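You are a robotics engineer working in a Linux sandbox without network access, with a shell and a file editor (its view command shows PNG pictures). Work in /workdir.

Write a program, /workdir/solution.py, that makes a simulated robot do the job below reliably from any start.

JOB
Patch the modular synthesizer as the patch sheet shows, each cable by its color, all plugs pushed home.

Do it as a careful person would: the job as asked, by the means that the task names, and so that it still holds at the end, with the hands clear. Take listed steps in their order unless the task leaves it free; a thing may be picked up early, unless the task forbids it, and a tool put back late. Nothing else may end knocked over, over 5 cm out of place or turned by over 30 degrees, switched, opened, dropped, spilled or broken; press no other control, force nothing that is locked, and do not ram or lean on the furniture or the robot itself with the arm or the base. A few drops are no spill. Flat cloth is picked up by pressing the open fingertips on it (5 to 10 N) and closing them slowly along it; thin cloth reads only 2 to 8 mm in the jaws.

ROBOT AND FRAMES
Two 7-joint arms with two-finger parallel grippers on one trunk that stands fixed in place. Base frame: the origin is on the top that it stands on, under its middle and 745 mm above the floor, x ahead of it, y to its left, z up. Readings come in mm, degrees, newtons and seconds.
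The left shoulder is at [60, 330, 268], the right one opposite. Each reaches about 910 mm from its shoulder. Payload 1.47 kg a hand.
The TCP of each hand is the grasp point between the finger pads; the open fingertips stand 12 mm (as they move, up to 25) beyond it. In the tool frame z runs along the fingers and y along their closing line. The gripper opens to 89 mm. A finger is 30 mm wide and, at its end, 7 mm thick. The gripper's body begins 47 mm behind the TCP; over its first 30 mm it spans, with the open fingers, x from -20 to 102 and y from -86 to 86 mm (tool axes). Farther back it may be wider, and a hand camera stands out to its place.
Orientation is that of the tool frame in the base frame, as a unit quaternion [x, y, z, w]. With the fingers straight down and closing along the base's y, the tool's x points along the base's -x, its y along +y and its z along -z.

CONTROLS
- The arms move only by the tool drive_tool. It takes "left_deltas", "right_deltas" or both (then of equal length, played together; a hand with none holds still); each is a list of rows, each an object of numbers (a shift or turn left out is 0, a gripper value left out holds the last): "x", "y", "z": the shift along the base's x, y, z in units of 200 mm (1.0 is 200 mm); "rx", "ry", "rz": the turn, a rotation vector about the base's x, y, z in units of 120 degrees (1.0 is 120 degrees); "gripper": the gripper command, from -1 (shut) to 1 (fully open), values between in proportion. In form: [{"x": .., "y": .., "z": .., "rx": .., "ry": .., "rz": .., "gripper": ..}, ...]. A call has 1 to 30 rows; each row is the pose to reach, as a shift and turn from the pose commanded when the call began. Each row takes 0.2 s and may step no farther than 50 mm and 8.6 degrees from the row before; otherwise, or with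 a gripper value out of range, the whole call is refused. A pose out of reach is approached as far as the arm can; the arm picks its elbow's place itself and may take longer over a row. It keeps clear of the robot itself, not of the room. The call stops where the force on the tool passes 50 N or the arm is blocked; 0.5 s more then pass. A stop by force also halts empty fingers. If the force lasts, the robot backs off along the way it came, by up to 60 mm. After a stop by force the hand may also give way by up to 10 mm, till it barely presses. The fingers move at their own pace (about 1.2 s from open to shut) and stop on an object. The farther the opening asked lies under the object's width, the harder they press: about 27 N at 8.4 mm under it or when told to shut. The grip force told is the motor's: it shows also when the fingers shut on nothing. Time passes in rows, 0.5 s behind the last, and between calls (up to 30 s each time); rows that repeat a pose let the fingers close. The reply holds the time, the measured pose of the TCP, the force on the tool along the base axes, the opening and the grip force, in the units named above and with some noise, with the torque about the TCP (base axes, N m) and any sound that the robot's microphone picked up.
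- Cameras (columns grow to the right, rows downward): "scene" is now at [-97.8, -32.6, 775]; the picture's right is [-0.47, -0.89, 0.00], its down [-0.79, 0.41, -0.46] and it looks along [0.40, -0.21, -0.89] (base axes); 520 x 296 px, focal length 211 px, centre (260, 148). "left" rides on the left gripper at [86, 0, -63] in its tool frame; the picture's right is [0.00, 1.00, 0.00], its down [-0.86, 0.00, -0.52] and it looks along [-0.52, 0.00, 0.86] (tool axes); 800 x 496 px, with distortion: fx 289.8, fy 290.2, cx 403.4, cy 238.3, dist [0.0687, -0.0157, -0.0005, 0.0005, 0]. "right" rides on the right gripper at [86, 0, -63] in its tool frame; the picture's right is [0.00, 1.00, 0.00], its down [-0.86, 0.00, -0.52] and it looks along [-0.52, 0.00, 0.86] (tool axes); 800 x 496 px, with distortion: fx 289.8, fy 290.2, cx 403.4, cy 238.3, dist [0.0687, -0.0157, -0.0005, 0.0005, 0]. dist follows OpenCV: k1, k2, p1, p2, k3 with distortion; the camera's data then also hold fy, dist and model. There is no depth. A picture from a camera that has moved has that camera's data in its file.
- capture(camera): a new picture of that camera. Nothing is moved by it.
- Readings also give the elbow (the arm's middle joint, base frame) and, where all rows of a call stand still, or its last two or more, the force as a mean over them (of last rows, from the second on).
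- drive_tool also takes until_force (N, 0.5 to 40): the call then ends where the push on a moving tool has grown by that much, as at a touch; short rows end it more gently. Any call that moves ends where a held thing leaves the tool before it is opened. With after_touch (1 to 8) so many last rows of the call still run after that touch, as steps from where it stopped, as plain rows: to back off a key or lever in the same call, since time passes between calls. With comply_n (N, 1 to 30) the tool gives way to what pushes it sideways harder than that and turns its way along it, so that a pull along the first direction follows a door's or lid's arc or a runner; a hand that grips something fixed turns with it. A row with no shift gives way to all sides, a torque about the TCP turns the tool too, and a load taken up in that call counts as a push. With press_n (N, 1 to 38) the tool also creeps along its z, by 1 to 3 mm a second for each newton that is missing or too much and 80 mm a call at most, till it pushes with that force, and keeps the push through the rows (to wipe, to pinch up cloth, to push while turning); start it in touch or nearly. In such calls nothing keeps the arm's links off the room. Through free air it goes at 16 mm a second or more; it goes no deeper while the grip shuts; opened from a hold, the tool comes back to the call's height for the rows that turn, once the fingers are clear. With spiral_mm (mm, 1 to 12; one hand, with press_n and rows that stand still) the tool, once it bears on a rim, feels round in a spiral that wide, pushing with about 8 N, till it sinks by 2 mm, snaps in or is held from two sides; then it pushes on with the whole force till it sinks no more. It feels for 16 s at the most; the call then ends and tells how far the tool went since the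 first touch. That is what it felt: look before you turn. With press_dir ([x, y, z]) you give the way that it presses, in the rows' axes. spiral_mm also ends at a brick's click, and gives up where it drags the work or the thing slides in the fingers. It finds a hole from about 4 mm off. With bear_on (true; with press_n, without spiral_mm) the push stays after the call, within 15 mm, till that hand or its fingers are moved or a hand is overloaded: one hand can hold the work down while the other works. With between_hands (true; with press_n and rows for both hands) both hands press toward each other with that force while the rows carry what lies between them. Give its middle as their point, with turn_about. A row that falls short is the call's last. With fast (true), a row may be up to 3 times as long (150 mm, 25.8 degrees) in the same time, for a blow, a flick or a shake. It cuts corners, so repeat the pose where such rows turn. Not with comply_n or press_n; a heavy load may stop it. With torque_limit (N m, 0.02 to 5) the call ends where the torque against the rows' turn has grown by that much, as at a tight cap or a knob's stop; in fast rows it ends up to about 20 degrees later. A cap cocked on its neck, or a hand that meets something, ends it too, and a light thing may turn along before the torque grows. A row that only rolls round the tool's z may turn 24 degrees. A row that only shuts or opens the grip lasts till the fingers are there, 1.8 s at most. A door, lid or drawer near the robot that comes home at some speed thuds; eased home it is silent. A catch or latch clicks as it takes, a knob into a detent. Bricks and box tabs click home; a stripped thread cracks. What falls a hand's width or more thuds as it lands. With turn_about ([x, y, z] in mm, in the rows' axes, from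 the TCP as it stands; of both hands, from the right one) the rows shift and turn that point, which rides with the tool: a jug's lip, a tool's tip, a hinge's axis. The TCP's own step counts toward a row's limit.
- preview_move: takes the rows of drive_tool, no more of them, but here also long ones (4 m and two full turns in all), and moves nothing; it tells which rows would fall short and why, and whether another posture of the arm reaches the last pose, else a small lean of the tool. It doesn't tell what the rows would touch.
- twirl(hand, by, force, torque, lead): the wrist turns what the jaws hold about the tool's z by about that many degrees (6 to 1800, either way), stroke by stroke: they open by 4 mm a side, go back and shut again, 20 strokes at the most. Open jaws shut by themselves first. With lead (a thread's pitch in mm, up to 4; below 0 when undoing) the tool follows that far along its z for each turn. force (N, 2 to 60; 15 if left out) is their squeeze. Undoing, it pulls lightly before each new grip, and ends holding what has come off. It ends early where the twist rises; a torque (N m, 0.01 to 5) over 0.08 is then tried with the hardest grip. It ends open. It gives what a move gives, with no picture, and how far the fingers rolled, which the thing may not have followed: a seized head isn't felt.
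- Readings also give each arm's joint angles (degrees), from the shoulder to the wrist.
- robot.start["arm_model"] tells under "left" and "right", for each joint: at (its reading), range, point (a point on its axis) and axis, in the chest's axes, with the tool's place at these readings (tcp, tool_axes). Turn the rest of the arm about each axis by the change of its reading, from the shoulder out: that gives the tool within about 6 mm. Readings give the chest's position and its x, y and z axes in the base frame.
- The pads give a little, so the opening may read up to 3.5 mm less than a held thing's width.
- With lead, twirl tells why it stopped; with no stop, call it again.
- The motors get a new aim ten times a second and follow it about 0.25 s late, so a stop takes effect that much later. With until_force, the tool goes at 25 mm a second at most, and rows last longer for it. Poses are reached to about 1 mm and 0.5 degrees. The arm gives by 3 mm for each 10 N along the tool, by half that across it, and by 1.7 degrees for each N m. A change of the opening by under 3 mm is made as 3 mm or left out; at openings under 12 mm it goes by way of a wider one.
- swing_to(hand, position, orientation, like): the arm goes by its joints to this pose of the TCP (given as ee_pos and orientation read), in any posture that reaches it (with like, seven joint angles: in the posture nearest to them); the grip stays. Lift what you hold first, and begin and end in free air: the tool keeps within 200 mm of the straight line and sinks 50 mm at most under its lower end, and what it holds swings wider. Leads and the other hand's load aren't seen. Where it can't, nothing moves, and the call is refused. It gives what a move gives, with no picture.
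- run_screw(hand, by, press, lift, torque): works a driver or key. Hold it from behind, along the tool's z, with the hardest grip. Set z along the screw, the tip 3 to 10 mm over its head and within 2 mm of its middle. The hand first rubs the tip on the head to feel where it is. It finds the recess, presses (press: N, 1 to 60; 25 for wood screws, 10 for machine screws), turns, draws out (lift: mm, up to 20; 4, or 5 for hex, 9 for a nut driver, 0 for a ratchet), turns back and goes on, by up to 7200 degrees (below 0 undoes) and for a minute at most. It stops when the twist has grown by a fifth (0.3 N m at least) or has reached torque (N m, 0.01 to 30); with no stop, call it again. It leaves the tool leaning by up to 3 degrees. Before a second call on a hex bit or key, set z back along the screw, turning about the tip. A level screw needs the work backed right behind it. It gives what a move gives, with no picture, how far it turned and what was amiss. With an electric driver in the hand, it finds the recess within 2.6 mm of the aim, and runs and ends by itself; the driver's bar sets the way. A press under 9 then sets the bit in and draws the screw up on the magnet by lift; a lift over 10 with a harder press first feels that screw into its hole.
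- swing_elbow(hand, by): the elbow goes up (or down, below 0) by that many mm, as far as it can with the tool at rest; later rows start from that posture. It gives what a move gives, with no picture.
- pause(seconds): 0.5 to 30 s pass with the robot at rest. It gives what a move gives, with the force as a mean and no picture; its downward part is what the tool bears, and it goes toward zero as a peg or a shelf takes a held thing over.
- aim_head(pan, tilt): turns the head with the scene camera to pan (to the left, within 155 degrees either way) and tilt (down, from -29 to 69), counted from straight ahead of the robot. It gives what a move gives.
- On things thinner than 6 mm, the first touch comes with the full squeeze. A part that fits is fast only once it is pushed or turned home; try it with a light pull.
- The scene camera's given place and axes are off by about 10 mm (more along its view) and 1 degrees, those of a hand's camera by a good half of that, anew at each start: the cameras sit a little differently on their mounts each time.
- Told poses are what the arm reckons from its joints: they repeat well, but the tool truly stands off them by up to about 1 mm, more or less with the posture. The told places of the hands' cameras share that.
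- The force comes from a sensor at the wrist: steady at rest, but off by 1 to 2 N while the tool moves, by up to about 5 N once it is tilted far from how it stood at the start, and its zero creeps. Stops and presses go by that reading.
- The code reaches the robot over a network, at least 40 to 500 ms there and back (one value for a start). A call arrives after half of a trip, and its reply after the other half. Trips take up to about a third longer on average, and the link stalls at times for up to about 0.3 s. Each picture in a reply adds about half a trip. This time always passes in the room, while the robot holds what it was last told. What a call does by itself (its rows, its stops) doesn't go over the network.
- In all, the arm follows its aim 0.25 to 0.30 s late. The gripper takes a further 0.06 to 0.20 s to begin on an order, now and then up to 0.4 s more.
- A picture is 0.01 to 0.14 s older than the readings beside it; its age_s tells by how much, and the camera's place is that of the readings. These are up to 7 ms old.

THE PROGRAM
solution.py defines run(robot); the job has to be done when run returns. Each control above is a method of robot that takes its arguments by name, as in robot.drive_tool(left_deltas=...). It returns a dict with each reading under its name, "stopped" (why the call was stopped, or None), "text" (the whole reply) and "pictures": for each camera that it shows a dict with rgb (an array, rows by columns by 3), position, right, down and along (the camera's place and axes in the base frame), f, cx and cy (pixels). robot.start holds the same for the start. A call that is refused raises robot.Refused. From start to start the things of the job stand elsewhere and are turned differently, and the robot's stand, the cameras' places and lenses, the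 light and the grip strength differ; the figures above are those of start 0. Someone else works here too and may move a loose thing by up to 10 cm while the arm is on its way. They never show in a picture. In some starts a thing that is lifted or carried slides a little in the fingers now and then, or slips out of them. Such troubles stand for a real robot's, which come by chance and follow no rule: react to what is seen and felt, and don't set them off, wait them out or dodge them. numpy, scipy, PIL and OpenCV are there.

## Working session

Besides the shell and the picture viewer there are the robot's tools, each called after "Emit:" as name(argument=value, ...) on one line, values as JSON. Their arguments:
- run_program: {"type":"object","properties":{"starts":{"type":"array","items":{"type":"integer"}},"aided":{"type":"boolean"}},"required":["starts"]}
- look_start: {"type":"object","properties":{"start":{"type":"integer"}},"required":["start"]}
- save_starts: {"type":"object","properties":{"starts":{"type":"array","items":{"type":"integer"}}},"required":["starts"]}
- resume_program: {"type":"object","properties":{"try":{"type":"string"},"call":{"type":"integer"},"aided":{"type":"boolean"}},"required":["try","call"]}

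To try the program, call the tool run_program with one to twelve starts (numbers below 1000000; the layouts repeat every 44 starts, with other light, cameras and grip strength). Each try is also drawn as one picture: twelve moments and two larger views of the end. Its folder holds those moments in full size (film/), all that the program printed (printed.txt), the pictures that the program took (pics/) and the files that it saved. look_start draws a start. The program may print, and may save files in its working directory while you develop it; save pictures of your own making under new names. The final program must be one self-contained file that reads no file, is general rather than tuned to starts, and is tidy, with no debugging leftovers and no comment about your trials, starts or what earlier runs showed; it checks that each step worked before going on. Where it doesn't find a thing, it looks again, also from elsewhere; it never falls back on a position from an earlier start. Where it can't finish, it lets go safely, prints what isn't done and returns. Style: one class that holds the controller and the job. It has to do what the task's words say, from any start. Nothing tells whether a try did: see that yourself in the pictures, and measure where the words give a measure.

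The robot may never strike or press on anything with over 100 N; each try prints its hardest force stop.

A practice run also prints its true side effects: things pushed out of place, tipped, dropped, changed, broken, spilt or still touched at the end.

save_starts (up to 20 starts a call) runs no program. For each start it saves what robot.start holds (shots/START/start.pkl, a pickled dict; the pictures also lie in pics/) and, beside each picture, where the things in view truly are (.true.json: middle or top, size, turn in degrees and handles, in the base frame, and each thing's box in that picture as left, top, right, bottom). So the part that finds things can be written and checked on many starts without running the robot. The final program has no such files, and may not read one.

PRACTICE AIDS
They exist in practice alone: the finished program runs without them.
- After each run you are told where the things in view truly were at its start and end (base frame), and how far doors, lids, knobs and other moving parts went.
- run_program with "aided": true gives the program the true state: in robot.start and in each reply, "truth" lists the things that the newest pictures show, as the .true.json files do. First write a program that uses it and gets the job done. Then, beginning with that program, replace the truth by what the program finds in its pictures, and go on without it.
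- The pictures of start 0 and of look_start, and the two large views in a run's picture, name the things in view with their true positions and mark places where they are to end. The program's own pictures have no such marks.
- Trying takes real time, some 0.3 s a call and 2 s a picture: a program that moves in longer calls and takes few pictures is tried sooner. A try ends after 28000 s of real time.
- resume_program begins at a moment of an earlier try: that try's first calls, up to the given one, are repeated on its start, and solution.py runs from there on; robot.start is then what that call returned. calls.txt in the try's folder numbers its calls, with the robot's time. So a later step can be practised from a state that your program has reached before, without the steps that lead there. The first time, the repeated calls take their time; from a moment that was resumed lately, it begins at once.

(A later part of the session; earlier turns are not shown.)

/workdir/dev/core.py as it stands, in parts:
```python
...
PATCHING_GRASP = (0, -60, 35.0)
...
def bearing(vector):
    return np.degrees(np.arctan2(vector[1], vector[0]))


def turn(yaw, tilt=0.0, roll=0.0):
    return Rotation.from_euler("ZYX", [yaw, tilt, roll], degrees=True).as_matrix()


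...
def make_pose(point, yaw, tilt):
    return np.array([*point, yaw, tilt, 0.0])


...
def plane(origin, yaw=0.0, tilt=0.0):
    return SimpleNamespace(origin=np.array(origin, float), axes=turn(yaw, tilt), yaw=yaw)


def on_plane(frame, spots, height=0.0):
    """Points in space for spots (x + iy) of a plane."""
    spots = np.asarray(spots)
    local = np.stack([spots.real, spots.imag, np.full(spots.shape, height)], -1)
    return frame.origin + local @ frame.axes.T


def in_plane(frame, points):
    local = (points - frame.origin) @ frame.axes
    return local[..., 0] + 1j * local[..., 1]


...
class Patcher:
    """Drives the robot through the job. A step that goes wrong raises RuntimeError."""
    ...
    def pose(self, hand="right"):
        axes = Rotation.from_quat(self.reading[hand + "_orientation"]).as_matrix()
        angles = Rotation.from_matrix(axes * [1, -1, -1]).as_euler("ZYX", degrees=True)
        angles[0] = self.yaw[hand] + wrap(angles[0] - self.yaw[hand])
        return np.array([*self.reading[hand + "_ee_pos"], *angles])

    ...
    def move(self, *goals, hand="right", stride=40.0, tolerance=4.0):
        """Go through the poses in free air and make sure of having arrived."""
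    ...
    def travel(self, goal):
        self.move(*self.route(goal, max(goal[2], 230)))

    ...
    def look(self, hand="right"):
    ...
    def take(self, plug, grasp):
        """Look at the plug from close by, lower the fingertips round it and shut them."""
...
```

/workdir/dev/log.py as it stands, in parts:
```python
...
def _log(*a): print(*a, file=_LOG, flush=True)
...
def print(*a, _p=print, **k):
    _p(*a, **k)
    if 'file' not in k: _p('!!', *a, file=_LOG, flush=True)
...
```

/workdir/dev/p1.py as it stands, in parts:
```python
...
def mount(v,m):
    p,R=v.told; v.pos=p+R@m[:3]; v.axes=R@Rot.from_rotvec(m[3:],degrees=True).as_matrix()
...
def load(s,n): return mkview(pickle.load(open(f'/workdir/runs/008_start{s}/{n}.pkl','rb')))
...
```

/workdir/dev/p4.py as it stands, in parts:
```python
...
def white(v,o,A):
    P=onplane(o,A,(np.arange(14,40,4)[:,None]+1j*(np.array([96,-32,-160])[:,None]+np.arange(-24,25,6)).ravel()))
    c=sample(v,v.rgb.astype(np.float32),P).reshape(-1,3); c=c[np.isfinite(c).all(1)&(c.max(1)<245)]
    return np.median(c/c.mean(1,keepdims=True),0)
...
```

```bash
cd /workdir && cat dev/log.py dev/off.py dev/v.py; ls runs dev
```

```text
import pickle as _pk, traceback as _tb, time as _time
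np.set_printoptions(suppress=True, linewidth=220, precision=1)
_LOG = open('log.txt', 'w')
def _log(*a): print(*a, file=_LOG, flush=True)
def _short(v):
    if isinstance(v, SimpleNamespace):
        return '{' + ' '.join(f'{k}={_short(x)}' for k, x in vars(v).items() if k in ('colour', 'front', 'axis', 'quality', 'views', 'change', 'origin', 'yaw')) + '}'
    if isinstance(v, np.ndarray): return str(np.round(v, 3).tolist()) if v.shape == (3,) and abs(np.linalg.norm(v) - 1) < 1e-3 else str(v)
    if isinstance(v, (list, tuple)): return '(' + ', '.join(map(_short, v)) + ')'
    if isinstance(v, float): return f'{v:.2f}'
    return str(v)
class _Robot:
    def __init__(s, r): s.r = r; s.start = r.start; s.n = 0; s.pics = 0; s.last = r.start; s.truth = None
    def __getattr__(s, name):
        def call(**k):
            rep = getattr(s.r, name)(**k); s.n += 1
            if name == 'capture':
                s.pics += 1; s.truth = rep.get('truth')
                _log(f'   #{s.n} PIC {s.pics} {k["camera"]}')
                _pk.dump(dict({a: b for a, b in rep['pictures'][k['camera']].items() if a != 'rgb'}, truth=s.truth, state={a: b for a, b in s.last.items() if a not in ('pictures', 'arm_model', 'truth')}), open(f'p{s.n}.pkl', 'wb'))
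            elif name == 'preview_move':
                if 'short' in rep['text']: _log(f'   #{s.n} preview', rep['text'][29:130])
            else:
                s.last = rep; h = 'left' if 'left_deltas' in k else 'right'
                e = Rotation.from_matrix(Rotation.from_quat(rep[h + '_orientation']).as_matrix() * [1, -1, -1]).as_euler('ZYX', degrees=True)
                _log(f'   #{s.n} t{rep["time_s"]:.0f} {h[0]}{len(k.get(h+"_deltas",[]))}', np.array(rep[h + '_ee_pos']), e, 'F', np.array(rep[h + '_contact_force']), 'o', rep[h + '_opening'], 'q', np.round(rep[h + '_joint angles']).astype(int).tolist(), {a: b for a, b in k.items() if 'deltas' not in a} or '', rep['stopped'] or '', rep.get('heard') or '')
            return rep
        return call
def _traced(name):
    f = getattr(Patcher, name)
    def g(s, *a, **k):
        if name in _ENTER: _log('>', name, _short([x for x in a if not hasattr(x, 'rgb')]))
        r = f(s, *a, **k)
        if r is not None or name not in _ENTER: _log('<', name, _short(r))
        if name == 'calibrate': _log('  panel', _short(s.panel), 'mount', np.round(s.mount['right'], 2).tolist(), 'white', s.white['right'].round(2).tolist())
        if name == 'overview': _log('  seen', s.last_seen)
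        if name == 'take': _log('  held', _short(s.held))
        if name in ('find_plugs', 'see_held', 'plug_in') and s.robot.truth:
            c = a[0] if name == 'find_plugs' else s.held.colour if s.held else s.plugged.get(a[0])
            _log('  truth', [(t['centre'], t['yaw'], t['tilt']) for t in s.robot.truth if t['name'] == f'{c} synth plug'])
        return r
    setattr(Patcher, name, g)
_ENTER = ('advance', 'take', 'lay_down', 'plug_in', 'recover', 'push_home', 'rake', 'press_again', 'tug')
for _n in _ENTER + ('calibrate', 'overview', 'find_plugs', 'plan_carry', 'see_held', 'aim', 'patching_yaw', 'check_seat', 'cover'):
    if hasattr(Patcher, _n): _traced(_n)
def print(*a, _p=print, **k):
    _p(*a, **k)
    if 'file' not in k: _p('!!', *a, file=_LOG, flush=True)
def run(robot):
    p = Patcher(_Robot(robot))
    try: p.run()
    except Exception:
        _log(_tb.format_exc()); raise
    finally:
        _pk.dump({k: v for k, v in vars(p).items() if k in ('mount', 'white', 'panel', 'sheet', 'patch', 'plugged')}, open('state.pkl', 'wb'))
# offline helpers
import pickle,sys,json,glob,os,time
sys.path.insert(0,'/workdir/dev')
from core import *
np.set_printoptions(suppress=True,linewidth=200,precision=2)
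START=pickle.load(open('/workdir/shots/0/start.pkl','rb'))
class Fake:
    start=START
    def capture(s,camera): return {'pictures':{camera:s.pic}}
    def preview_move(s,**k): return {'text':''}
def patcher(): return Patcher(Fake())
def see(P,f,hand='right'):
    d=pickle.load(open(f,'rb')) if isinstance(f,str) else f
    P.robot.pic=d; P.reading=d['state']; v=P.look(hand); v.truth=d.get('truth'); return v
STARTS=(0,2,3,5,6,7,10,11,13,16,27,30)
def runpics(R):
    calls=sorted(int(os.path.basename(f)[1:-4]) for f in glob.glob(R+'/p[0-9]*.pkl'))
    pngs=sorted((f for f in glob.glob(R+'/pics/*.png') if not os.path.basename(f).startswith('000')),key=lambda f:int(os.path.basename(f).split('_')[0]))
    return dict(zip(calls,pngs[-len(calls):] if len(pngs)>len(calls) else pngs))
def runpic(R,n):
    d=pickle.load(open(f'{R}/p{n}.pkl','rb')); d['rgb']=cv2.imread(runpics(R)[n])[:,:,::-1].copy(); return d
def restored(R):
    P=patcher(); vars(P).update(pickle.load(open(R+'/state.pkl','rb'))); return P
# python3 dev/v.py cols scale[:x0,y0,x1,y1] run n n n [run n n]
from off import *
cols=int(sys.argv[1]); a=sys.argv[2].split(':'); sc=float(a[0]); box=[int(x) for x in a[1].split(',')] if len(a)>1 else [0,0,800,496]
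ims=[]
for x in sys.argv[3:]:
    if not x.isdigit(): R='/workdir/runs/'+x; M=runpics(R); continue
    im=cv2.imread(M[int(x)])[::-1,::-1][box[1]:box[3],box[0]:box[2]]
    im=cv2.resize((255*(im/255.)**.8).astype(np.uint8),None,fx=sc,fy=sc,interpolation=cv2.INTER_AREA if sc<1 else cv2.INTER_CUBIC)
    cv2.putText(im,R.split('start')[-1]+' #'+x,(5,15),0,0.5,(0,255,255),1); ims.append(im)
while len(ims)%cols: ims.append(ims[0]*0)
cv2.imwrite('/workdir/tmp/m.png',np.vstack([np.hstack(ims[i:i+cols]) for i in range(0,len(ims),cols)]))
dev:
base.py
core.py
e1.py
e2.py
e3.py
e4.py
e5.py
e6.py
geo.py
kin.py
log.py
mont.py
off.py
p1.py
p2.py
p3.py
p4.py
t1.py
t2.py
v.py

runs:
002_start1
004_start0
005_start0
006_start0
007_start0
008_start0
008_start10
008_start11
008_start13
008_start16
008_start2
008_start27
008_start3
008_start30
008_start5
008_start6
008_start7
009_start0
010_start0
```

```bash
cd /workdir && ls runs/010_start0 runs/010_start0/film start0/pics; grep -v '^   #' runs/010_start0/log.txt | cut -c1-260 | head -150
```

```text
runs/010_start0:
calls.txt
film
film.png
log.txt
p101.pkl
p106.pkl
p11.pkl
p118.pkl
p120.pkl
p125.pkl
p13.pkl
p137.pkl
p139.pkl
p15.pkl
p152.pkl
p164.pkl
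p166.pkl
p17.pkl
p171.pkl
p183.pkl
p185.pkl
p19.pkl
p190.pkl
p201.pkl
p205.pkl
p21.pkl
p217.pkl
p219.pkl
p221.pkl
p227.pkl
p23.pkl
p238.pkl
p240.pkl
p246.pkl
p249.pkl
p25.pkl
p251.pkl
p258.pkl
p261.pkl
p263.pkl
p270.pkl
p283.pkl
p285.pkl
p293.pkl
p3.pkl
p304.pkl
p306.pkl
p309.pkl
p311.pkl
p324.pkl
p336.pkl
p338.pkl
p351.pkl
p363.pkl
p365.pkl
p378.pkl
p38.pkl
p390.pkl
p392.pkl
p405.pkl
p417.pkl
p419.pkl
p432.pkl
p444.pkl
p446.pkl
p459.pkl
p471.pkl
p473.pkl
p486.pkl
p498.pkl
p5.pkl
p500.pkl
p505.pkl
p516.pkl
p520.pkl
p53.pkl
p531.pkl
p533.pkl
p535.pkl
p538.pkl
p540.pkl
p543.pkl
p545.pkl
p548.pkl
p55.pkl
p550.pkl
p553.pkl
p555.pkl
p558.pkl
p560.pkl
p563.pkl
p565.pkl
p570.pkl
p581.pkl
p585.pkl
p603.pkl
p605.pkl
p607.pkl
p610.pkl
p612.pkl
p615.pkl
p617.pkl
p620.pkl
p622.pkl
p625.pkl
p627.pkl
p630.pkl
p632.pkl
p68.pkl
p80.pkl
p82.pkl
p87.pkl
p9.pkl
p99.pkl
pics
printed.txt
solution.py
state.pkl

runs/010_start0/film:
00_0s.png
01_35s.png
02_72s.png
03_97s.png
04_143s.png
05_208s.png
06_299s.png
07_416s.png
08_578s.png
09_680s.png
10_794s.png
11_892s.png

start0/pics:
000_left.json
000_left.png
000_right.json
000_right.png
000_scene.json
000_scene.png
< calibrate None
  panel {origin=[ 251.2 -300.9   54.7] yaw=1.71} mount [-2.36, -2.18, -1.04, -0.12, 0.48, 0.07] white [1.090000033378601, 0.9900000095367432, 0.9200000166893005]
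< overview None
  seen {'red': np.float64(332.0), 'yellow': np.float64(-262.0), 'green': np.float64(401.0), 'blue': np.float64(-331.0), 'pink': np.float64(263.0)}
> advance (green)
< find_plugs ({colour=green front=[173.7  78.1  14. ] axis=[-1.0, -0.025, 0.0] views=2 quality=0.9974411 change=[-2.4  0.5  0.3  1.4  1.4]}, {colour=green front=[173. 112.  14.] axis=[-0.999, -0.034, 0.0] views=2 quality=0.9990028 change=[-3.2  1.1  0.7  1.9  
  truth [([182.0, 111.0, 14.0], -88.0, 90), ([183.0, 77.0, 14.0], -88.0, 90)]
< plan_carry ((0, 0, 14.00), {front=[ 226.1 -195.6   59.8] axis=[0.03, -1.0, 0.0]})
> take ({colour=green front=[173. 112.  14.] axis=[-0.999, -0.034, 0.0] views=2 quality=0.9990028 change=[-3.2  1.1  0.7  1.9  1.8]}, (0, 0, 14.00))
  held {colour=green front=[13.6  0.  20.6] axis=[1.0, 0.0, 0.006]}
> lay_down ({front=[ 226.1 -195.6   59.8] axis=[0.03, -1.0, 0.0]}, (0, 0, 14.00), [209.7  79.   14. ])
> advance (green)
< find_plugs ({colour=green front=[170.4  61.4  14. ] axis=[-0.961, 0.275, -0.0] views=2 quality=0.9884752 change=[-3.5 -0.3 -0.9 -1.  -4.2]}, {colour=green front=[ 193.4 -145.3   59.8] axis=[-0.194, -0.981, -0.0] views=2 quality=0.7320582 change=[ 9.8  2.7  0
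  truth [([217.0, -188.0, 61.0], 6.0, 77), ([181.0, 56.0, 14.0], 72.0, 88)]
< plan_carry ((0, -14, 14.00), {front=[ 212.2 -255.6   59.8] axis=[-0.23, -0.973, 0.0]})
> take ({colour=green front=[170.4  61.4  14. ] axis=[-0.961, 0.275, -0.0] views=2 quality=0.9884752 change=[-3.5 -0.3 -0.9 -1.  -4.2]}, (0, -14, 14.00))
!! the green plug isn't in the fingers
> recover ()
> advance (green)
< find_plugs ({colour=green front=[170.9  62.1  14. ] axis=[-0.956, 0.294, -0.0] views=2 quality=0.98893386 change=[-4.2 -0.3 -0.3 -2.1 -2.9]}, {colour=green front=[ 190.3 -150.1   59.8] axis=[-0.554, 0.833, -0.0] views=2 quality=0.7139585 change=[ 1.7  1.9 -1
  truth [([217.0, -188.0, 61.0], 6.0, 77), ([181.0, 57.0, 14.0], 71.0, 89)]
> take ({colour=green front=[170.9  62.1  14. ] axis=[-0.956, 0.294, -0.0] views=2 quality=0.98893386 change=[-4.2 -0.3 -0.3 -2.1 -2.9]}, (0, -60, 35.00))
!! the green plug isn't in the fingers
> recover ()
> advance (green)
< find_plugs ({colour=green front=[171.   62.2  14. ] axis=[-0.952, 0.307, -0.0] views=2 quality=0.9929265 change=[-2.  -0.6 -0.5 -2.9 -3.1]}, {colour=green front=[ 191.1 -152.7   59.8] axis=[-0.575, 0.818, -0.0] views=2 quality=0.6904893 change=[ 1.3  1.9 -0.
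  truth [([217.0, -188.0, 61.0], 6.0, 77), ([181.0, 57.0, 14.0], 70.0, 89)]
> take ({colour=green front=[171.   62.2  14. ] axis=[-0.952, 0.307, -0.0] views=2 quality=0.9929265 change=[-2.  -0.6 -0.5 -2.9 -3.1]}, (0, -60, 35.00))
!! the green plug isn't in the fingers
> recover ()
> advance (green)
< find_plugs ({colour=green front=[171.2  62.2  14. ] axis=[-0.949, 0.317, -0.0] views=2 quality=0.9945042 change=[-4.4 -0.6 -0.2 -3.5 -3.2]}, {colour=green front=[ 223.4 -195.4   59.8] axis=[0.485, -0.864, -0.135] views=2 quality=0.98303074 change=[-1.1  2.4 
  truth [([217.0, -188.0, 61.0], 7.0, 77), ([181.0, 57.0, 14.0], 69.0, 89)]
> take ({colour=green front=[171.2  62.2  14. ] axis=[-0.949, 0.317, -0.0] views=2 quality=0.9945042 change=[-4.4 -0.6 -0.2 -3.5 -3.2]}, (0, -60, 35.00))
!! the green plug isn't in the fingers
> recover ()
> advance (green)
< find_plugs ({colour=green front=[171.5  62.3  14. ] axis=[-0.94, 0.34, -0.0] views=2 quality=0.98928183 change=[-2.4 -1.6  0.2 -4.9 -3.2]}, {colour=green front=[ 191.4 -151.9   59.8] axis=[-0.164, -0.987, -0.0] views=2 quality=0.7343316 change=[ 9.6  3.3 -0.
  truth [([217.0, -188.0, 61.0], 7.0, 77), ([181.0, 57.0, 14.0], 68.0, 89)]
< plan_carry ((0, -14, 14.00), {front=[ 212.2 -255.6   59.8] axis=[-0.23, -0.973, 0.0]})
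> take ({colour=green front=[171.5  62.3  14. ] axis=[-0.94, 0.34, -0.0] views=2 quality=0.98928183 change=[-2.4 -1.6  0.2 -4.9 -3.2]}, (0, -14, 14.00))
!! the green plug isn't in the fingers
> recover ()
> advance (green)
< find_plugs ({colour=green front=[171.6  62.6  14. ] axis=[-0.938, 0.348, -0.0] views=2 quality=0.99593854 change=[-2.8 -1.8  0.3 -5.4 -2.8]}, {colour=green front=[ 223.4 -194.9   60.7] axis=[0.474, -0.867, -0.151] views=2 quality=0.9844521 change=[-2.6  3.1 
  truth [([217.0, -188.0, 61.0], 7.0, 77), ([181.0, 57.0, 14.0], 68.0, 89)]
> take ({colour=green front=[171.6  62.6  14. ] axis=[-0.938, 0.348, -0.0] views=2 quality=0.99593854 change=[-2.8 -1.8  0.3 -5.4 -2.8]}, (0, -60, 35.00))
!! the green plug isn't in the fingers
> recover ()
> advance (blue)
< find_plugs ({colour=blue front=[ 193.  -615.5   14. ] axis=[-1.0, -0.031, 0.0] views=2 quality=0.99526286 change=[-2.7  0.4  0.2  1.8  1.4]}, {colour=blue front=[ 194.1 -649.5   14. ] axis=[-0.999, -0.032, 0.0] views=2 quality=0.99803394 change=[-3.8 -0.1  0
  truth [([203.0, -617.0, 14.0], -88.0, 90), ([204.0, -651.0, 14.0], -88.0, 90)]
> take ({colour=blue front=[ 194.1 -649.5   14. ] axis=[-0.999, -0.032, 0.0] views=2 quality=0.99803394 change=[-3.8 -0.1  0.6  1.9  1.5]}, (0, -60, 35.00))
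  held {colour=blue front=[-1.4  0.  41.8] axis=[0.504, 0.0, 0.864]}
> plug_in (13, [ 228.9 -614.4   14. ])
< patching_yaw 1.71
< see_held {colour=blue front=[-1.5 -0.  41.7] axis=[0.504, 0.0, 0.864] quality=0.97798365 change=[-0.1  1.7 -0.  -0.   0. ]}
  truth [([173.0, -585.0, 14.0], 12.0, 90), ([209.0, -334.0, 101.0], 82.0, 1)]
< aim [ 207.8 -334.2   54.7]
< plug_in (True, {colour=blue front=[ 207.8 -334.6   54.3] axis=[-0.0, 0.006, -1.0] views=1 quality=0.97624 change=[ 0.4 -0.3 -0.   0.3 -0. ]})
  truth [([173.0, -585.0, 14.0], 11.0, 90), ([208.0, -336.0, 65.0], 82.0, 2)]
> advance (blue)
< find_plugs ({colour=blue front=[ 184.2 -593.2   23.2] axis=[0.233, -0.971, 0.059] views=2 quality=0.975706 change=[-1.2 -3.6 -1.8 -1.5  3.4]})
  truth [([173.0, -585.0, 14.0], 11.0, 90), ([208.0, -336.0, 65.0], 82.0, 2)]
< plan_carry ((0, 0, 14.00), {front=[ 252.1 -464.9   59.8] axis=[0.03, -1.0, 0.0]})
> take ({colour=blue front=[ 184.2 -593.2   23.2] axis=[0.233, -0.971, 0.059] views=2 quality=0.975706 change=[-1.2 -3.6 -1.8 -1.5  3.4]}, (0, 0, 14.00))
!! the blue plug isn't in the fingers
> recover ()
> advance (blue)
< find_plugs ({colour=blue front=[ 194.4 -590.    35.7] axis=[0.217, -0.975, 0.047] views=2 quality=0.86098343 change=[-1.2 -2.5 -0.3 -2.4  2.7]})
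  truth [([173.0, -585.0, 14.0], 11.0, 90), ([208.0, -336.0, 65.0], 82.0, 1)]
< plan_carry ((0, 0, 14.00), {front=[ 252.1 -464.9   59.8] axis=[0.03, -1.0, 0.0]})
> take ({colour=blue front=[ 194.4 -590.    35.7] axis=[0.217, -0.975, 0.047] views=2 quality=0.86098343 change=[-1.2 -2.5 -0.3 -2.4  2.7]}, (0, 0, 14.00))
!! the blue plug isn't where it was
> recover ()
> advance (blue)
< find_plugs ({colour=blue front=[ 213.2 -584.8   59.8] axis=[0.247, -0.969, 0.0] views=2 quality=0.64447397 change=[-0.7 -2.9 -1.7 -0.7  3. ]})
  truth [([173.0, -585.0, 14.0], 11.0, 90), ([208.0, -336.0, 65.0], 82.0, 1)]
< plan_carry ((0, 0, 14.00), {front=[ 252.1 -464.9   59.8] axis=[0.03, -1.0, 0.0]})
> take ({colour=blue front=[ 213.2 -584.8   59.8] axis=[0.247, -0.969, 0.0] views=2 quality=0.64447397 change=[-0.7 -2.9 -1.7 -0.7  3. ]}, (0, 0, 14.00))
!! the blue plug isn't where it was
> recover ()
> advance (blue)
< find_plugs ({colour=blue front=[ 212.3 -339.3   59.9] axis=[0.586, -0.759, -0.284] views=2 quality=0.83679295 change=[ 11.6   2.8  11.9   7.7 -17.1]})
  truth [([173.0, -585.0, 14.0], 11.0, 90), ([208.0, -336.0, 65.0], 82.0, 1)]
< plan_carry ((180, -30, 14.00), {front=[ 208.5 -412.2   59.8] axis=[0.03, -1.0, 0.0]})
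> take ({colour=blue front=[ 212.3 -339.3   59.9] axis=[0.586, -0.759, -0.284] views=2 quality=0.83679295 change=[ 11.6   2.8  11.9   7.7 -17.1]}, (180, -30, 14.00))
  held {colour=blue front=[-27.1   0.   19.5] axis=[-0.973, -0.0, -0.233]}
> lay_down ({front=[ 208.5 -412.2   59.8] axis=[0.03, -1.0, 0.0]}, (180, -30, 14.00), [ 208.2 -334.2   90.7])
> advance (blue)
< find_plugs ({colour=blue front=[ 174.8 -585.6   20.6] axis=[-0.034, -0.999, -0.004] views=2 quality=0.9758985 change=[ 0.9 -4.2 -4.4 -1.9 -0.2]})
  truth [([168.0, -581.0, 14.0], 177.0, 90), ([220.0, -406.0, 61.0], 61.0, 79)]
< plan_carry ((0, 0, 14.00), {front=[ 270.1 -464.4   59.8] axis=[0.03, -1.0, 0.0]})
> take ({colour=blue front=[ 174.8 -585.6   20.6] axis=[-0.034, -0.999, -0.004] views=2 quality=0.9758985 change=[ 0.9 -4.2 -4.4 -1.9 -0.2]}, (0, 0, 14.00))
!! the right hand didn't get there (stopped in row 3 (right hand): the held thing left the tool; the commanded pose is now the measured one)
> recover ()
> advance (blue)
< find_plugs ({colour=blue front=[ 172.3 -411.    59.8] axis=[-1.0, 0.021, -0.0] views=2 quality=0.6289948 change=[ 8.4 -2.9 -3.5 -1.2 -1.6]})
  truth [([170.0, -581.0, 14.0], -2.0, 90), ([221.0, -405.0, 61.0], 60.0, 76)]
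< plan_carry None
!! no blue plug can be taken
> recover ()
> advance (red)
< find_plugs ({colour=red front=[176.   10.3  14. ] axis=[-1.0, -0.022, 0.0] views=2 quality=0.9977956 change=[-2.8  0.7  0.8  1.3  0.3]}, {colour=red front=[173.8  42.8  14. ] axis=[-1.0, 0.03, -0.0] views=2 quality=0.9905089 change=[-3.6 -0.3  0.1 -1.7 -4.4]
  truth [([184.0, 41.0, 14.0], -89.0, 90), ([185.0, 9.0, 14.0], -88.0, 90)]
< plan_carry ((0, 0, 14.00), {front=[ 243.2 -165.1   59.8] axis=[0.03, -1.0, 0.0]})
> take ({colour=red front=[173.8  42.8  14. ] axis=[-1.0, 0.03, -0.0] views=2 quality=0.9905089 change=[-3.6 -0.3  0.1 -1.7 -4.4]}, (0, 0, 14.00))
!! the red plug isn't in the fingers
> recover ()
> advance (red)
< find_plugs ({colour=red front=[175.4  10.2  14. ] axis=[-1.0, -0.028, 0.0] views=2 quality=0.99624896 change=[-2.3  1.2 -0.1  1.6  1.3]}, {colour=red front=[173.   42.6  14. ] axis=[-0.999, 0.038, -0.0] views=2 quality=0.98948073 change=[-2.9 -1.2 -0.7 -2.2 
  truth [([183.0, 40.0, 14.0], -90.0, 90), ([185.0, 9.0, 14.0], -89.0, 90)]
< plan_carry ((0, 0, 14.00), {front=[ 243.2 -165.1   59.8] axis=[0.03, -1.0, 0.0]})
> take ({colour=red front=[173.   42.6  14. ] axis=[-0.999, 0.038, -0.0] views=2 quality=0.98948073 change=[-2.9 -1.2 -0.7 -2.2 -3.9]}, (0, 0, 14.00))
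!! the red plug isn't in the fingers
> recover ()
> advance (red)
< find_plugs ({colour=red front=[175.9  10.3  14. ] axis=[-1.0, -0.026, 0.0] views=2 quality=0.9958264 change=[-3.5 -0.   0.6  1.5  0.6]}, {colour=red front=[173.6  42.5  14. ] axis=[-0.999, 0.04, -0.0] views=2 quality=0.9859296 change=[-4.2 -0.7  0.1 -2.3 -4.
  truth [([183.0, 40.0, 14.0], -90.0, 90), ([185.0, 9.0, 14.0], -89.0, 90)]
< plan_carry ((0, 0, 14.00), {front=[ 243.2 -165.1   59.8] axis=[0.03, -1.0, 0.0]})
> take ({colour=red front=[173.6  42.5  14. ] axis=[-0.999, 0.04, -0.0] views=2 quality=0.9859296 change=[-4.2 -0.7  0.1 -2.3 -4.5]}, (0, 0, 14.00))
!! the red plug isn't in the fingers
> recover ()
> advance (red)
< find_plugs ({colour=red front=[175.3  10.3  14. ] axis=[-1.0, -0.024, 0.0] views=2 quality=0.996682 change=[-2.6  0.5 -0.3  1.4  1.2]}, {colour=red front=[173.   42.6  14. ] axis=[-0.999, 0.035, -0.0] views=2 quality=0.99043995 change=[-3.3 -0.3 -0.6 -2.  -3
  truth [([183.0, 40.0, 14.0], -89.0, 90), ([185.0, 9.0, 14.0], -89.0, 90)]
< plan_carry ((0, 0, 14.00), {front=[ 243.2 -165.1   59.8] axis=[0.03, -1.0, 0.0]})
> take ({colour=red front=[173.   42.6  14. ] axis=[-0.999, 0.035, -0.0] views=2 quality=0.99043995 change=[-3.3 -0.3 -0.6 -2.  -3.8]}, (0, 0, 14.00))
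!! the red plug isn't in the fingers
> recover ()
> advance (red)
< find_plugs ({colour=red front=[175.9  10.2  14. ] axis=[-1.0, -0.025, 0.0] views=2 quality=0.99790156 change=[-2.7  0.1  0.7  1.4  0.5]}, {colour=red front=[173.6  42.3  14. ] axis=[-1.0, 0.029, -0.0] views=2 quality=0.983929 change=[-3.4 -0.5  0.3 -1.7 -4.2
  truth [([183.0, 40.0, 14.0], -89.0, 90), ([185.0, 9.0, 14.0], -89.0, 90)]
< plan_carry ((0, 0, 14.00), {front=[ 243.2 -165.1   59.8] axis=[0.03, -1.0, 0.0]})
> take ({colour=red front=[173.6  42.3  14. ] axis=[-1.0, 0.029, -0.0] views=2 quality=0.983929 change=[-3.4 -0.5  0.3 -1.7 -4.2]}, (0, 0, 14.00))
!! the red plug isn't in the fingers
> recover ()
> advance (red)
< find_plugs ({colour=red front=[175.9  10.1  14. ] axis=[-1.0, -0.025, 0.0] views=2 quality=0.9979258 change=[-3.2  0.1  0.9  1.5  0.5]}, {colour=red front=[173.5  42.1  14. ] axis=[-1.0, 0.03, -0.0] views=2 quality=0.988052 change=[-3.8 -0.4  0.4 -1.7 -4.1]}
  truth [([183.0, 40.0, 14.0], -89.0, 90), ([185.0, 9.0, 14.0], -89.0, 90)]
< plan_carry ((0, 0, 14.00), {front=[ 243.2 -165.1   59.8] axis=[0.03, -1.0, 0.0]})
> take ({colour=red front=[173.5  42.1  14. ] axis=[-1.0, 0.03, -0.0] views=2 quality=0.988052 change=[-3.8 -0.4  0.4 -1.7 -4.1]}, (0, 0, 14.00))
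!! the red plug isn't in the fingers
> recover ()
> advance (red)
< find_plugs ({colour=red front=[175.6  10.3  14. ] axis=[-1.0, -0.024, 0.0] views=2 quality=0.997797 change=[-2.4  0.5  0.2  1.4  0.9]}, {colour=red front=[172.9  42.2  14. ] axis=[-1.0, 0.029, -0.0] views=2 quality=0.9840494 change=[-2.7  0.1 -0.  -1.7 -2.8]
  truth [([183.0, 40.0, 14.0], -90.0, 90), ([185.0, 9.0, 14.0], -89.0, 90)]
< plan_carry ((0, 0, 14.00), {front=[ 243.2 -165.1   59.8] axis=[0.03, -1.0, 0.0]})
> take ({colour=red front=[172.9  42.2  14. ] axis=[-1.0, 0.029, -0.0] views=2 quality=0.9840494 change=[-2.7  0.1 -0.  -1.7 -2.8]}, (0, 0, 14.00))
!! the red plug isn't in the fingers
```

View /workdir/start0/pics/000_scene.png

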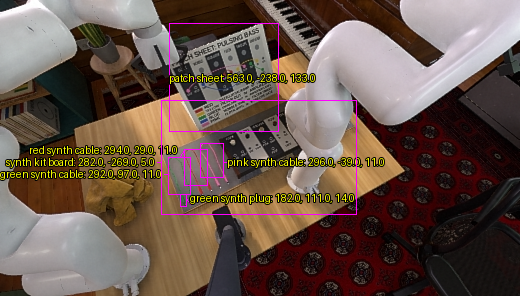

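```bash
cd /workdir && python3 dev/v.py 2 0.9 010_start0 19 21 23 25 53 55
```

```text
(no output)
```

View /workdir/tmp/m.png

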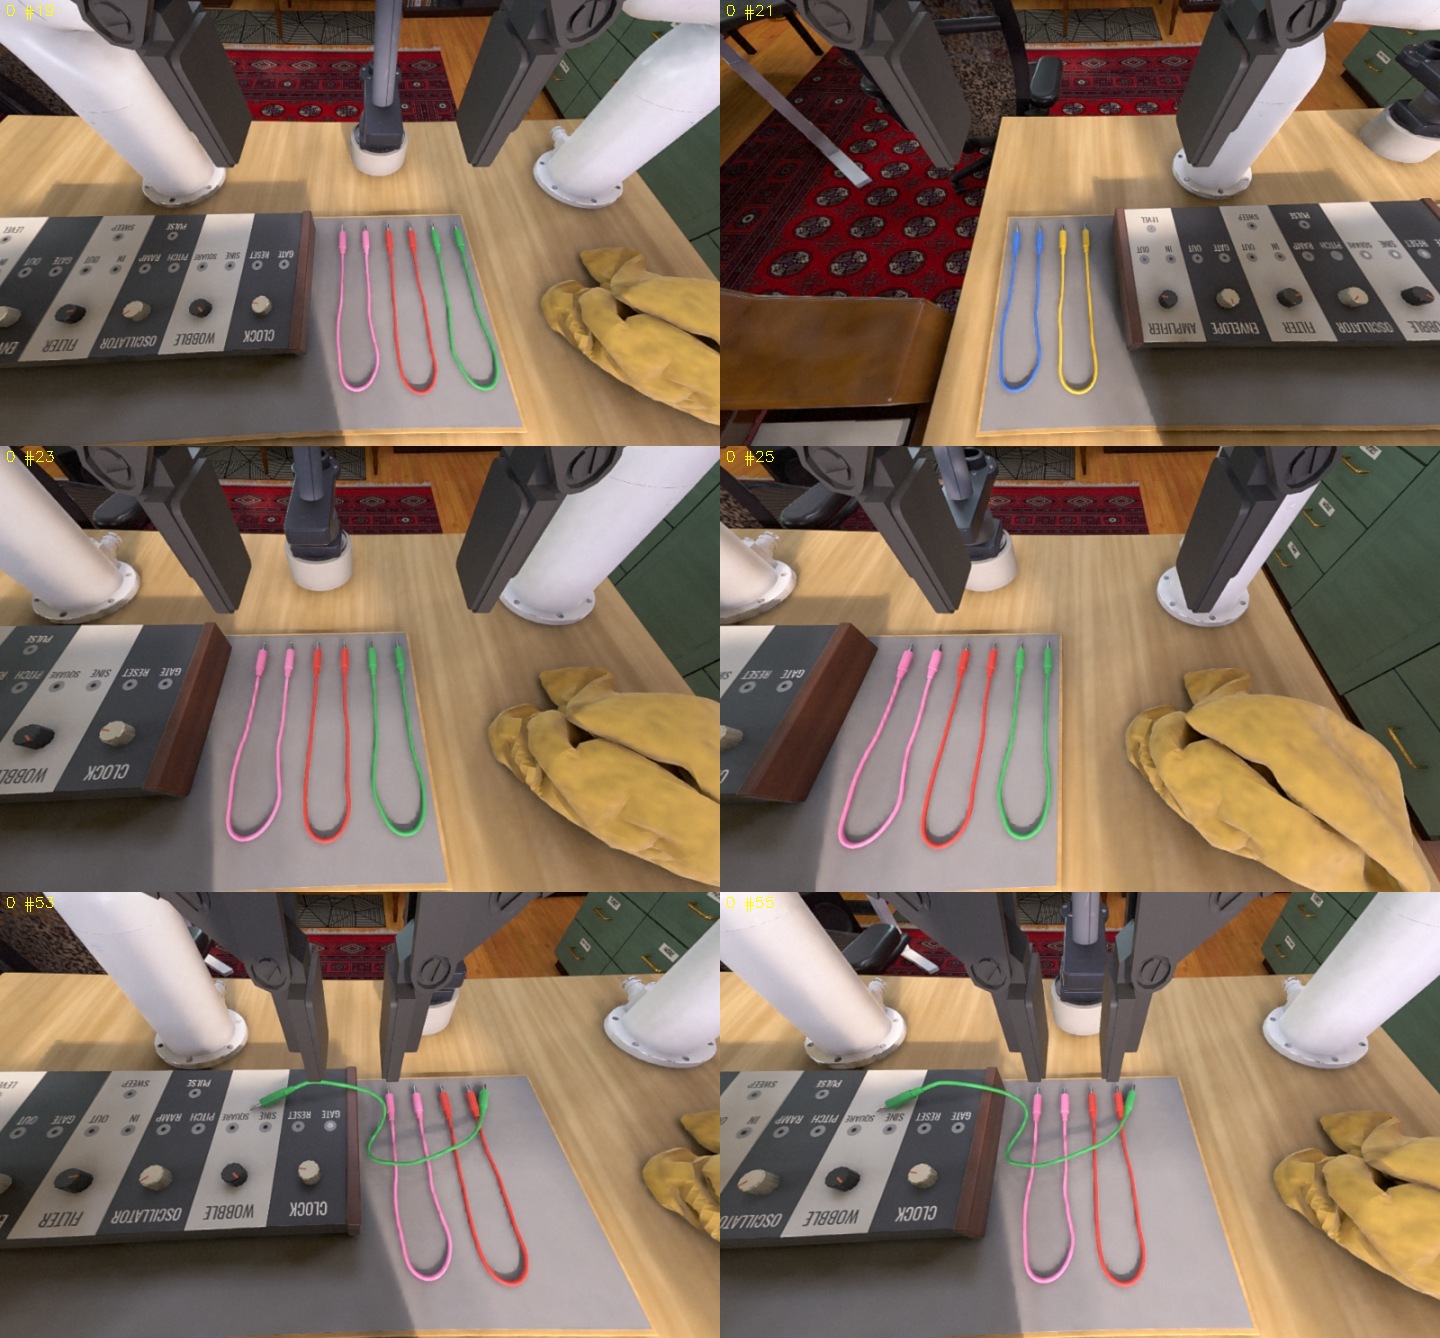

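View /workdir/runs/010_start0/film.png

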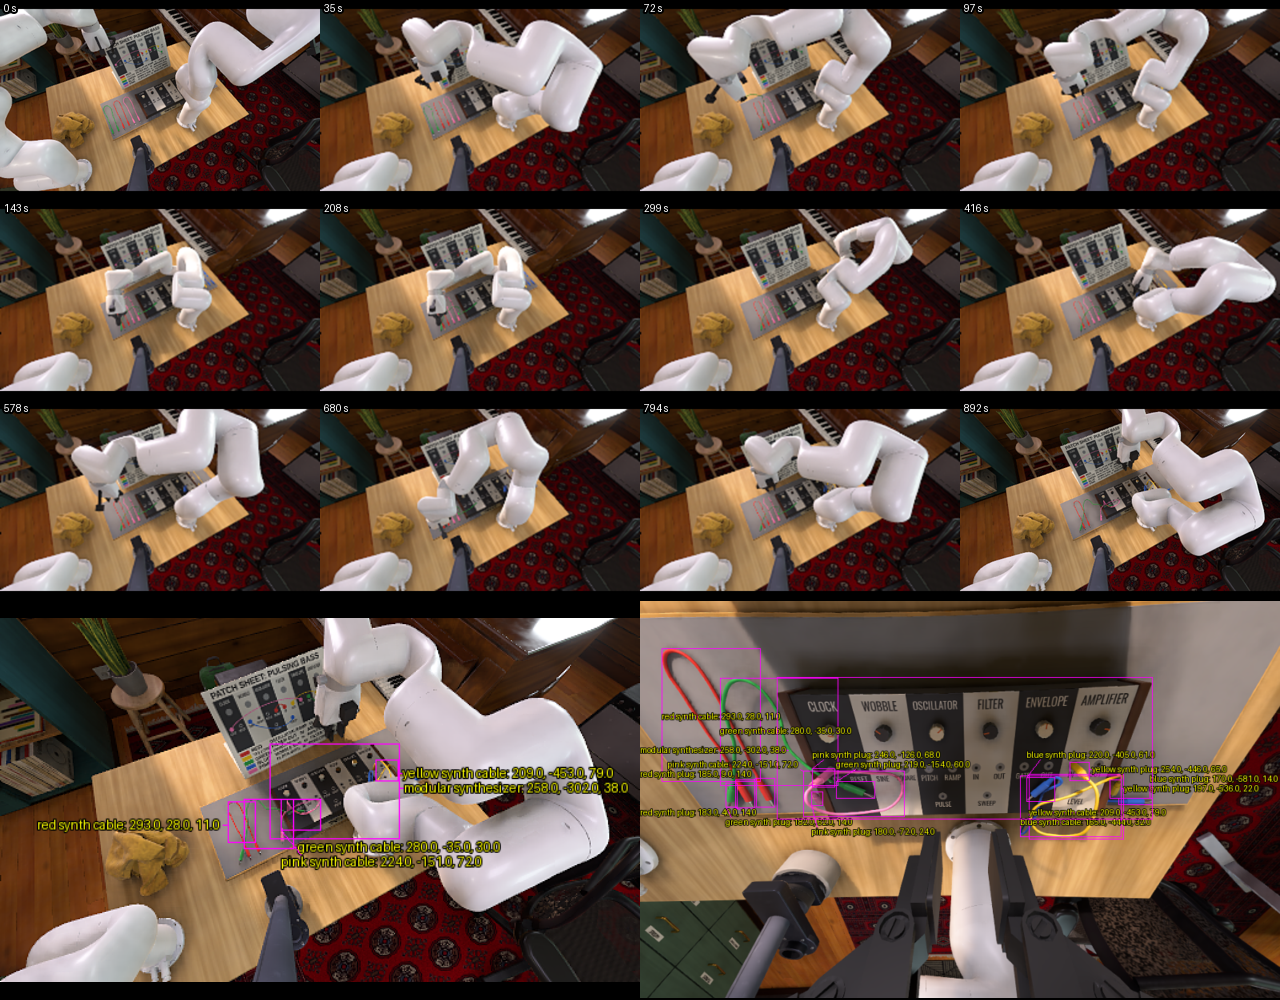

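```bash
cd /workdir && python3 - <<'E'
import pickle
s=pickle.load(open('runs/010_start0/state.pkl','rb'))
for k,v in s.items(): print(k,v)
E
sed -n 1,60p runs/010_start0/log.txt | cut -c1-220; grep -n "plug_in" runs/010_start0/log.txt | cut -c1-250; cat dev/kin.py
```

```text
mount {'left': array([0., 0., 0., 0., 0., 0.]), 'right': array([-2.36156161, -2.17594751, -1.03708516, -0.11801634,  0.47539661,
        0.07468427])}
white {'left': array([1., 1., 1.]), 'right': array([1.0856125, 0.9908377, 0.9189397], dtype=float32)}
sheet namespace(origin=array([ 549.75700788, -241.08319329,  161.45022727]), axes=array([[ 0.9945219 , -0.10452846,  0.        ],
       [ 0.10452846,  0.9945219 ,  0.        ],
       [ 0.        ,  0.        ,  1.        ]]), yaw=6)
panel namespace(origin=array([ 251.21717246, -300.89305586,   54.70273223]), axes=array([[ 0.99955336, -0.02988436,  0.        ],
       [ 0.02988436,  0.99955336,  0.        ],
       [ 0.        ,  0.        ,  1.        ]]), yaw=np.float64(1.7125027782238675))
patch {'red': [5, 6], 'yellow': [7, 10], 'green': [9, 14], 'blue': [2, 13], 'pink': [0, 8]}
plugged {13: 'blue', 10: 'yellow', 0: 'pink'}
   #1 t1 l3 [519.1 -25.9 380.6] [179.9   0.    0.1] F [0.2 0.1 0.1] o 88.7 q [24, 27, 23, 57, -10, 97, -137]   
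   #2 t3 l7 [ 300.  -129.4  379.1] [-179.7   25.1   -0. ] F [ 0.2 -0.1  0. ] o 88.7 q [38, 1, 35, 96, -25, 77, -102]   
   #3 PIC 1 left
   #4 t7 l3 [ 319.8 -220.6  380.7] [179.8  24.7  -0.1] F [ 1.1 -0.1  0.4] o 88.7 q [49, 24, 36, 69, -39, 88, -98]   
   #5 PIC 2 left
   #6 t13 l16 [330.  400.9 400. ] [-100.     0.3   -0. ] F [0.2 0.1 0.1] o 88.7 q [10, -38, -15, 120, -9, 97, -103]   
   #7 t18 r22 [ 271.4 -432.5  229.4] [-89.9  -0.4  -0.1] F [-0.2 -0.2  0.2] o 88.7 q [-44, -52, 14, 156, 11, 75, 52]   
   #8 t19 r2 [ 275.1 -400.7  230.7] [-90.    0.2   0.3] F [-0.2 -0.2  0.1] o 88.7 q [-41, -55, 17, 157, 15, 78, 56]   
   #9 PIC 3 right
   #10 t21 r3 [ 285.  -358.1  134.8] [-85.2   0.3  -0.4] F [ 0.1 -0.2  0.3] o 88.7 q [-32, -50, 27, 169, 24, 61, 59]   
   #11 PIC 4 right
   #12 t25 r13 [ 285.8 -299.1  130.3] [ 0.5 29.9  0.4] F [ 0.2 -0.5 -0.1] o 88.7 q [-16, -14, 21, 147, 7, 76, -1]   
   #13 PIC 5 right
   #14 t27 r4 [ 291.  -298.1  150. ] [-0.1  5.2  0.1] F [-0.1 -0.2  0.2] o 88.7 q [-12, -43, 20, 163, 15, 64, -5]   
   #15 PIC 6 right
   #16 t30 r12 [ 285.2 -238.8  135.1] [84.7 -0.  -0.3] F [ 0.2 -0.4  0.2] o 88.7 q [14, -42, 10, 168, 8, 54, -69]   
   #17 PIC 7 right
< calibrate None
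  panel {origin=[ 251.2 -300.9   54.7] yaw=1.71} mount [-2.36, -2.18, -1.04, -0.12, 0.48, 0.07] white [1.090000033378601, 0.9900000095367432, 0.9200000166893005]
   #18 t35 r20 [288.3 -39.3 284.7] [0.  0.1 0.3] F [ 0.  -0.1  0.3] o 88.7 q [-7, -34, 47, 128, 25, 78, 29]   
   #19 PIC 8 right
   #20 t40 r16 [ 303.8 -560.3  285.2] [ 0.  -0.2 -0.2] F [-0.1 -0.2  0.1] o 88.7 q [-21, -30, -18, 134, -9, 75, -34]   
   #21 PIC 9 right
< overview None
  seen {'red': np.float64(332.0), 'yellow': np.float64(-262.0), 'green': np.float64(401.0), 'blue': np.float64(-331.0), 'pink': np.float64(263.0)}
> advance (green)
   #22 t44 r18 [285.6  57.3 215.4] [ 0.1 -0.   0.1] F [-0.2  0.   0. ] o 88.7 q [-18, -13, 74, 122, 15, 62, 48]   
   #23 PIC 10 right
   #24 t46 r5 [282.8 146.1 214.5] [0. 0. 0.] F [ 0.  -0.1  0.2] o 88.7 q [-57, -25, 112, 104, 25, 68, 48]   
   #25 PIC 11 right
< find_plugs ({colour=green front=[173.7  78.1  14. ] axis=[-1.0, -0.025, 0.0] views=2 quality=0.9974411 change=[-2.4  0.5  0.3  1.4  1.4]}, {colour=green front=[173. 112.  14.] axis=[-0.999, -0.034, 0.0] views=2 quality
  truth [([182.0, 111.0, 14.0], -88.0, 90), ([183.0, 77.0, 14.0], -88.0, 90)]
< plan_carry ((0, 0, 14.00), {front=[ 226.1 -195.6   59.8] axis=[0.03, -1.0, 0.0]})
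> take ({colour=green front=[173. 112.  14.] axis=[-0.999, -0.034, 0.0] views=2 quality=0.9990028 change=[-3.2  1.1  0.7  1.9  1.8]}, (0, 0, 14.00))
   #35 t50 r1 [282.9 145.8 214.6] [0.  0.  0.1] F [ 0.  -0.2  0.3] o 32.5 q [-57, -25, 112, 104, 25, 68, 48]   
   #36 t55 r22 [265.1 125.6 230. ] [145.7   0.1  -0. ] F [ 0.  -0.3  0.5] o 32.5 q [-63, -9, 126, 110, 8, 65, -86]   
   #37 t58 r11 [187.8 112.   68.7] [-178.5    0.1    0.1] F [ 0.  -0.4  0.1] o 32.5 q [-65, -17, 139, 130, 18, 39, -120]   
   #38 PIC 12 right
   #39 t59 r1 [187.4 112.   68.6] [-178.4    0.1    0. ] F [ 0.1 -0.3  0.2] o 24.5 q [-65, -17, 139, 130, 18, 39, -120]   
   #40 t60 r2 [187.7 112.5  43.1] [-178.5    0.1    0. ] F [ 0.4 -0.5  0. ] o 24.5 q [-67, -21, 142, 130, 22, 36, -124]   
   #41 t63 r10 [187.5 111.9  34.2] [-178.4   -0.3   -0.1] F [-0.1 -0.3  2.7] o 24.5 q [-68, -22, 143, 130, 24, 34, -126] {'until_force': 3.0} stopped in row 10 (right hand): the force on the tool changed by as much as wa
   #42 t64 r1 [187.6 111.9  35. ] [-178.4   -0.3   -0.2] F [0.1 0.1 0.1] o 24.5 q [-68, -22, 143, 130, 24, 35, -126]   
   #43 t65 r1 [187.5 111.7  34.7] [-178.2   -0.3   -0.2] F [-0.1 -0.1  0.3] o 9.2 q [-68, -22, 143, 130, 24, 34, -126]   
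   #44 t67 r3 [187.3 111.3  64.9] [-178.2   -0.3   -0.2] F [ 0.  -0.3  0.1] o 9.2 q [-65, -18, 139, 130, 19, 38, -122]   
  held {colour=green front=[13.6  0.  20.6] axis=[1.0, 0.0, 0.006]}
> lay_down ({front=[ 226.1 -195.6   59.8] axis=[0.03, -1.0, 0.0]}, (0, 0, 14.00), [209.7  79.   14. ])
   #45 t72 r22 [265.5  57.  272.4] [101.7   0.1  -0.1] F [-0.2 -0.1  0.3] o 9.5 q [-70, 11, 135, 118, -8, 70, -33]   
   #46 t77 r22 [265.2  38.9 270.5] [-59.2   0.    0.3] F [ 0.2 -0.2  0.3] o 9.5 q [-86, 12, 150, 121, -7, 69, 126]   
   #47 t81 r17 [ 224.7 -182.    91.2] [-88.1  -0.1  -0.2] F [ 0.4 -0.2  0.3] o 9.5 q [-110, 46, 144, 174, -33, 52, 153]   
   #48 t84 r15 [ 225.9 -181.4   79.8] [-88.5   0.   -0.2] F [-0.1  0.1  0.1] o 9.5 q [-110, 43, 143, 175, -34, 48, 154] {'until_force': 3.0} stopped in row 11 (right hand): the force on the tool changed by as much as was
   #49 t84 r1 [ 225.7 -181.5   80.7] [-88.5   0.   -0.2] F [0.3 0.1 0.1] o 9.5 q [-110, 44, 143, 175, -34, 48, 154]   
   #50 t86 r1 [ 225.7 -181.5   80.7] [-88.5   0.   -0.2] F [0.2 0.  0.2] o 24.5 q [-110, 44, 143, 175, -34, 48, 154]   
   #51 t87 r5 [ 225.5 -181.7  145.5] [-88.5   0.   -0.2] F [ 0.2 -0.1  0.1] o 24.5 q [-109, 56, 149, 168, -28, 66, 153]   
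> advance (green)
   #52 t91 r17 [ 290.9 -101.   215.2] [0.1 0.2 0.1] F [ 0.2 -0.4  0. ] o 24.5 q [-74, 47, 129, 143, -36, 75, 77]   
   #53 PIC 13 right
   #54 t94 r5 [287.  -10.6 214.7] [ 0.1 -0.2  0.1] F [ 0.1 -0.2  0.1] o 24.5 q [-57, 31, 120, 132, -29, 67, 79]   
   #55 PIC 14 right
< find_plugs ({colour=green front=[170.4  61.4  14. ] axis=[-0.961, 0.275, -0.0] views=2 quality=0.9884752 change=[-3.5 -0.3 -0.9 -1.  -4.2]}, {colour=green front=[ 193.4 -145.3   59.8] axis=[-0.194, -0.981, -0.0] views=
  truth [([217.0, -188.0, 61.0], 6.0, 77), ([181.0, 56.0, 14.0], 72.0, 88)]
219:> plug_in (13, [ 228.9 -614.4   14. ])
245:< plug_in (True, {colour=blue front=[ 207.8 -334.6   54.3] axis=[-0.0, 0.006, -1.0] views=1 quality=0.97624 change=[ 0.4 -0.3 -0.   0.3 -0. ]})
554:> plug_in (10, [ 228.8 -546.4   14. ])
579:< plug_in (True, {colour=yellow front=[ 254.8 -445.    54.6] axis=[-0.0, 0.009, -1.0] views=1 quality=0.839112 change=[ 0.1 -0.4 -0.   0.5 -0. ]})
666:> plug_in (0, [214.  -56.5  14. ])
698:< plug_in (False, {colour=pink front=[ 245.8 -124.7   57.2] axis=[0.0, -0.001, -1.0] views=1 quality=0.8821613 change=[-2.5  0.1 -0.  -0.   0. ]})
import pickle,numpy as np
from scipy.spatial.transform import Rotation as Rot
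from scipy.optimize import least_squares
from base import *
S=pickle.load(open('/workdir/shots/0/start.pkl','rb'))
def fk(h,q,pts=False):
    m=S['arm_model'][h]; R=np.eye(3); t=np.array([0,0,267.9]); P=[]
    for a,p,ax,qi in zip(m['at'],m['point'],m['axis'],q):
        p=np.array(p); P.append(R@p+t)
        Q=Rot.from_rotvec(unit(ax)*np.radians(qi-a)).as_matrix()
        t=t+R@(p-Q@p); R=R@Q
    T=R@np.array(m['tool_axes']).T
    return (R@m['tcp']+t,T,np.array(P)) if pts else (R@m['tcp']+t,T)
def ik(h,p,R,q0,w=0.02):
    m=S['arm_model'][h]; lo,hi=np.array(m['range']).T; q0=np.clip(np.array(q0,float),lo+1,hi-1)
    def f(q):
        a,A=fk(h,q); return np.r_[a-p,Rot.from_matrix(A@R.T).as_rotvec()*300,(q-q0)*w]
    r=least_squares(f,q0,bounds=(lo,hi)); return r.x,np.linalg.norm(r.fun[:6])
```

```bash
cd /workdir && cat > dev/ebase.py <<'E'

def setup0(P):
    P.mount['right']=np.array([-2.36,-2.18,-1.04,-0.118,0.475,0.075]); P.white['right']=np.array([1.086,0.991,0.919])
    P.sheet=plane([549.8,-241,161.4],6); P.panel=plane([251.2,-300.9,54.7],1.71)
    P.patch={'red': [5, 6], 'yellow': [7, 10], 'green': [9, 14], 'blue': [2, 13], 'pink': [0, 8]}
    P.last_seen={'red':332.,'yellow':-262.,'green':401.,'blue':-331.,'pink':263.}
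def tr(P,c):
    _log('  truth',c,[(np.round([in_plane(P.panel,np.array(t['centre'])).real,in_plane(P.panel,np.array(t['centre'])).imag,t['centre'][2]]).tolist(), t['yaw'], t['tilt']) for t in P.robot.truth or [] if t['name'] == f'{c} synth plug'])
def W(P,x,y,z): return np.array([*on_plane(P.panel,x+1j*y)[:2],z])
def lying(P,c,x,y,z=14,yaw=180): return SimpleNamespace(colour=c,front=W(P,x,y,z),axis=turn(P.panel.yaw+yaw)[:,0])
def straighten(P):
    q=P.reading['right_joint angles']; p=P.pose()
    if abs(q[2])>25:
        az=bearing(p[:3]-P.shoulder)
        P.reading=P.robot.swing_to(hand='right',position=P.reading['right_ee_pos'],orientation=P.reading['right_orientation'],like=[az,-20,0,q[3],0,q[5],az-p[3]])
E
cat > dev/e7.py <<'E'
def exp(P):
    setup0(P); P.yaw['left']=-100.
    P.move(make_pose([330,330,330],90,50),hand='left',tolerance=30)
    def both(c): P.look('left'); tr(P,c)
    c='pink'
    P.travel(make_pose(W(P,45,279,215),0,0))
    P.take(lying(P,c,-66,279),PATCHING_GRASP)
    P.move(make_pose(W(P,0,279,200),P.pose()[3],-60),stride=25); both(c)
    P.move(make_pose(W(P,0,270,330),P.pose()[3],-30),stride=25); both(c)
    P.move(make_pose(W(P,20,270,470),P.pose()[3],0),stride=25); both(c)
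    P.move(make_pose(W(P,20,270,470),0,0),stride=25); both(c); P.look(); both(c)
    P.move(make_pose(W(P,20,270,470),0,30),stride=25); both(c)
    P.move(make_pose(W(P,20,270,470),0,0),stride=25); both(c)
    P.move(make_pose(W(P,20,275,390),0,0),stride=15); both(c); P.look()
    P.move(make_pose(W(P,60,275,330),0,0),stride=15); both(c)
    P.move(make_pose(W(P,110,275,260),0,0),stride=15); both(c)
    P.move(make_pose(W(P,110,255,190),0,0),stride=15); both(c)
    P.move(make_pose(W(P,30,176,150),0,30),stride=15); both(c); P.look(); tr(P,c)
Patcher.run=exp
E
cat dev/core.py dev/log.py dev/ebase.py dev/e7.py > solution.py
```

```text
(no output)
```

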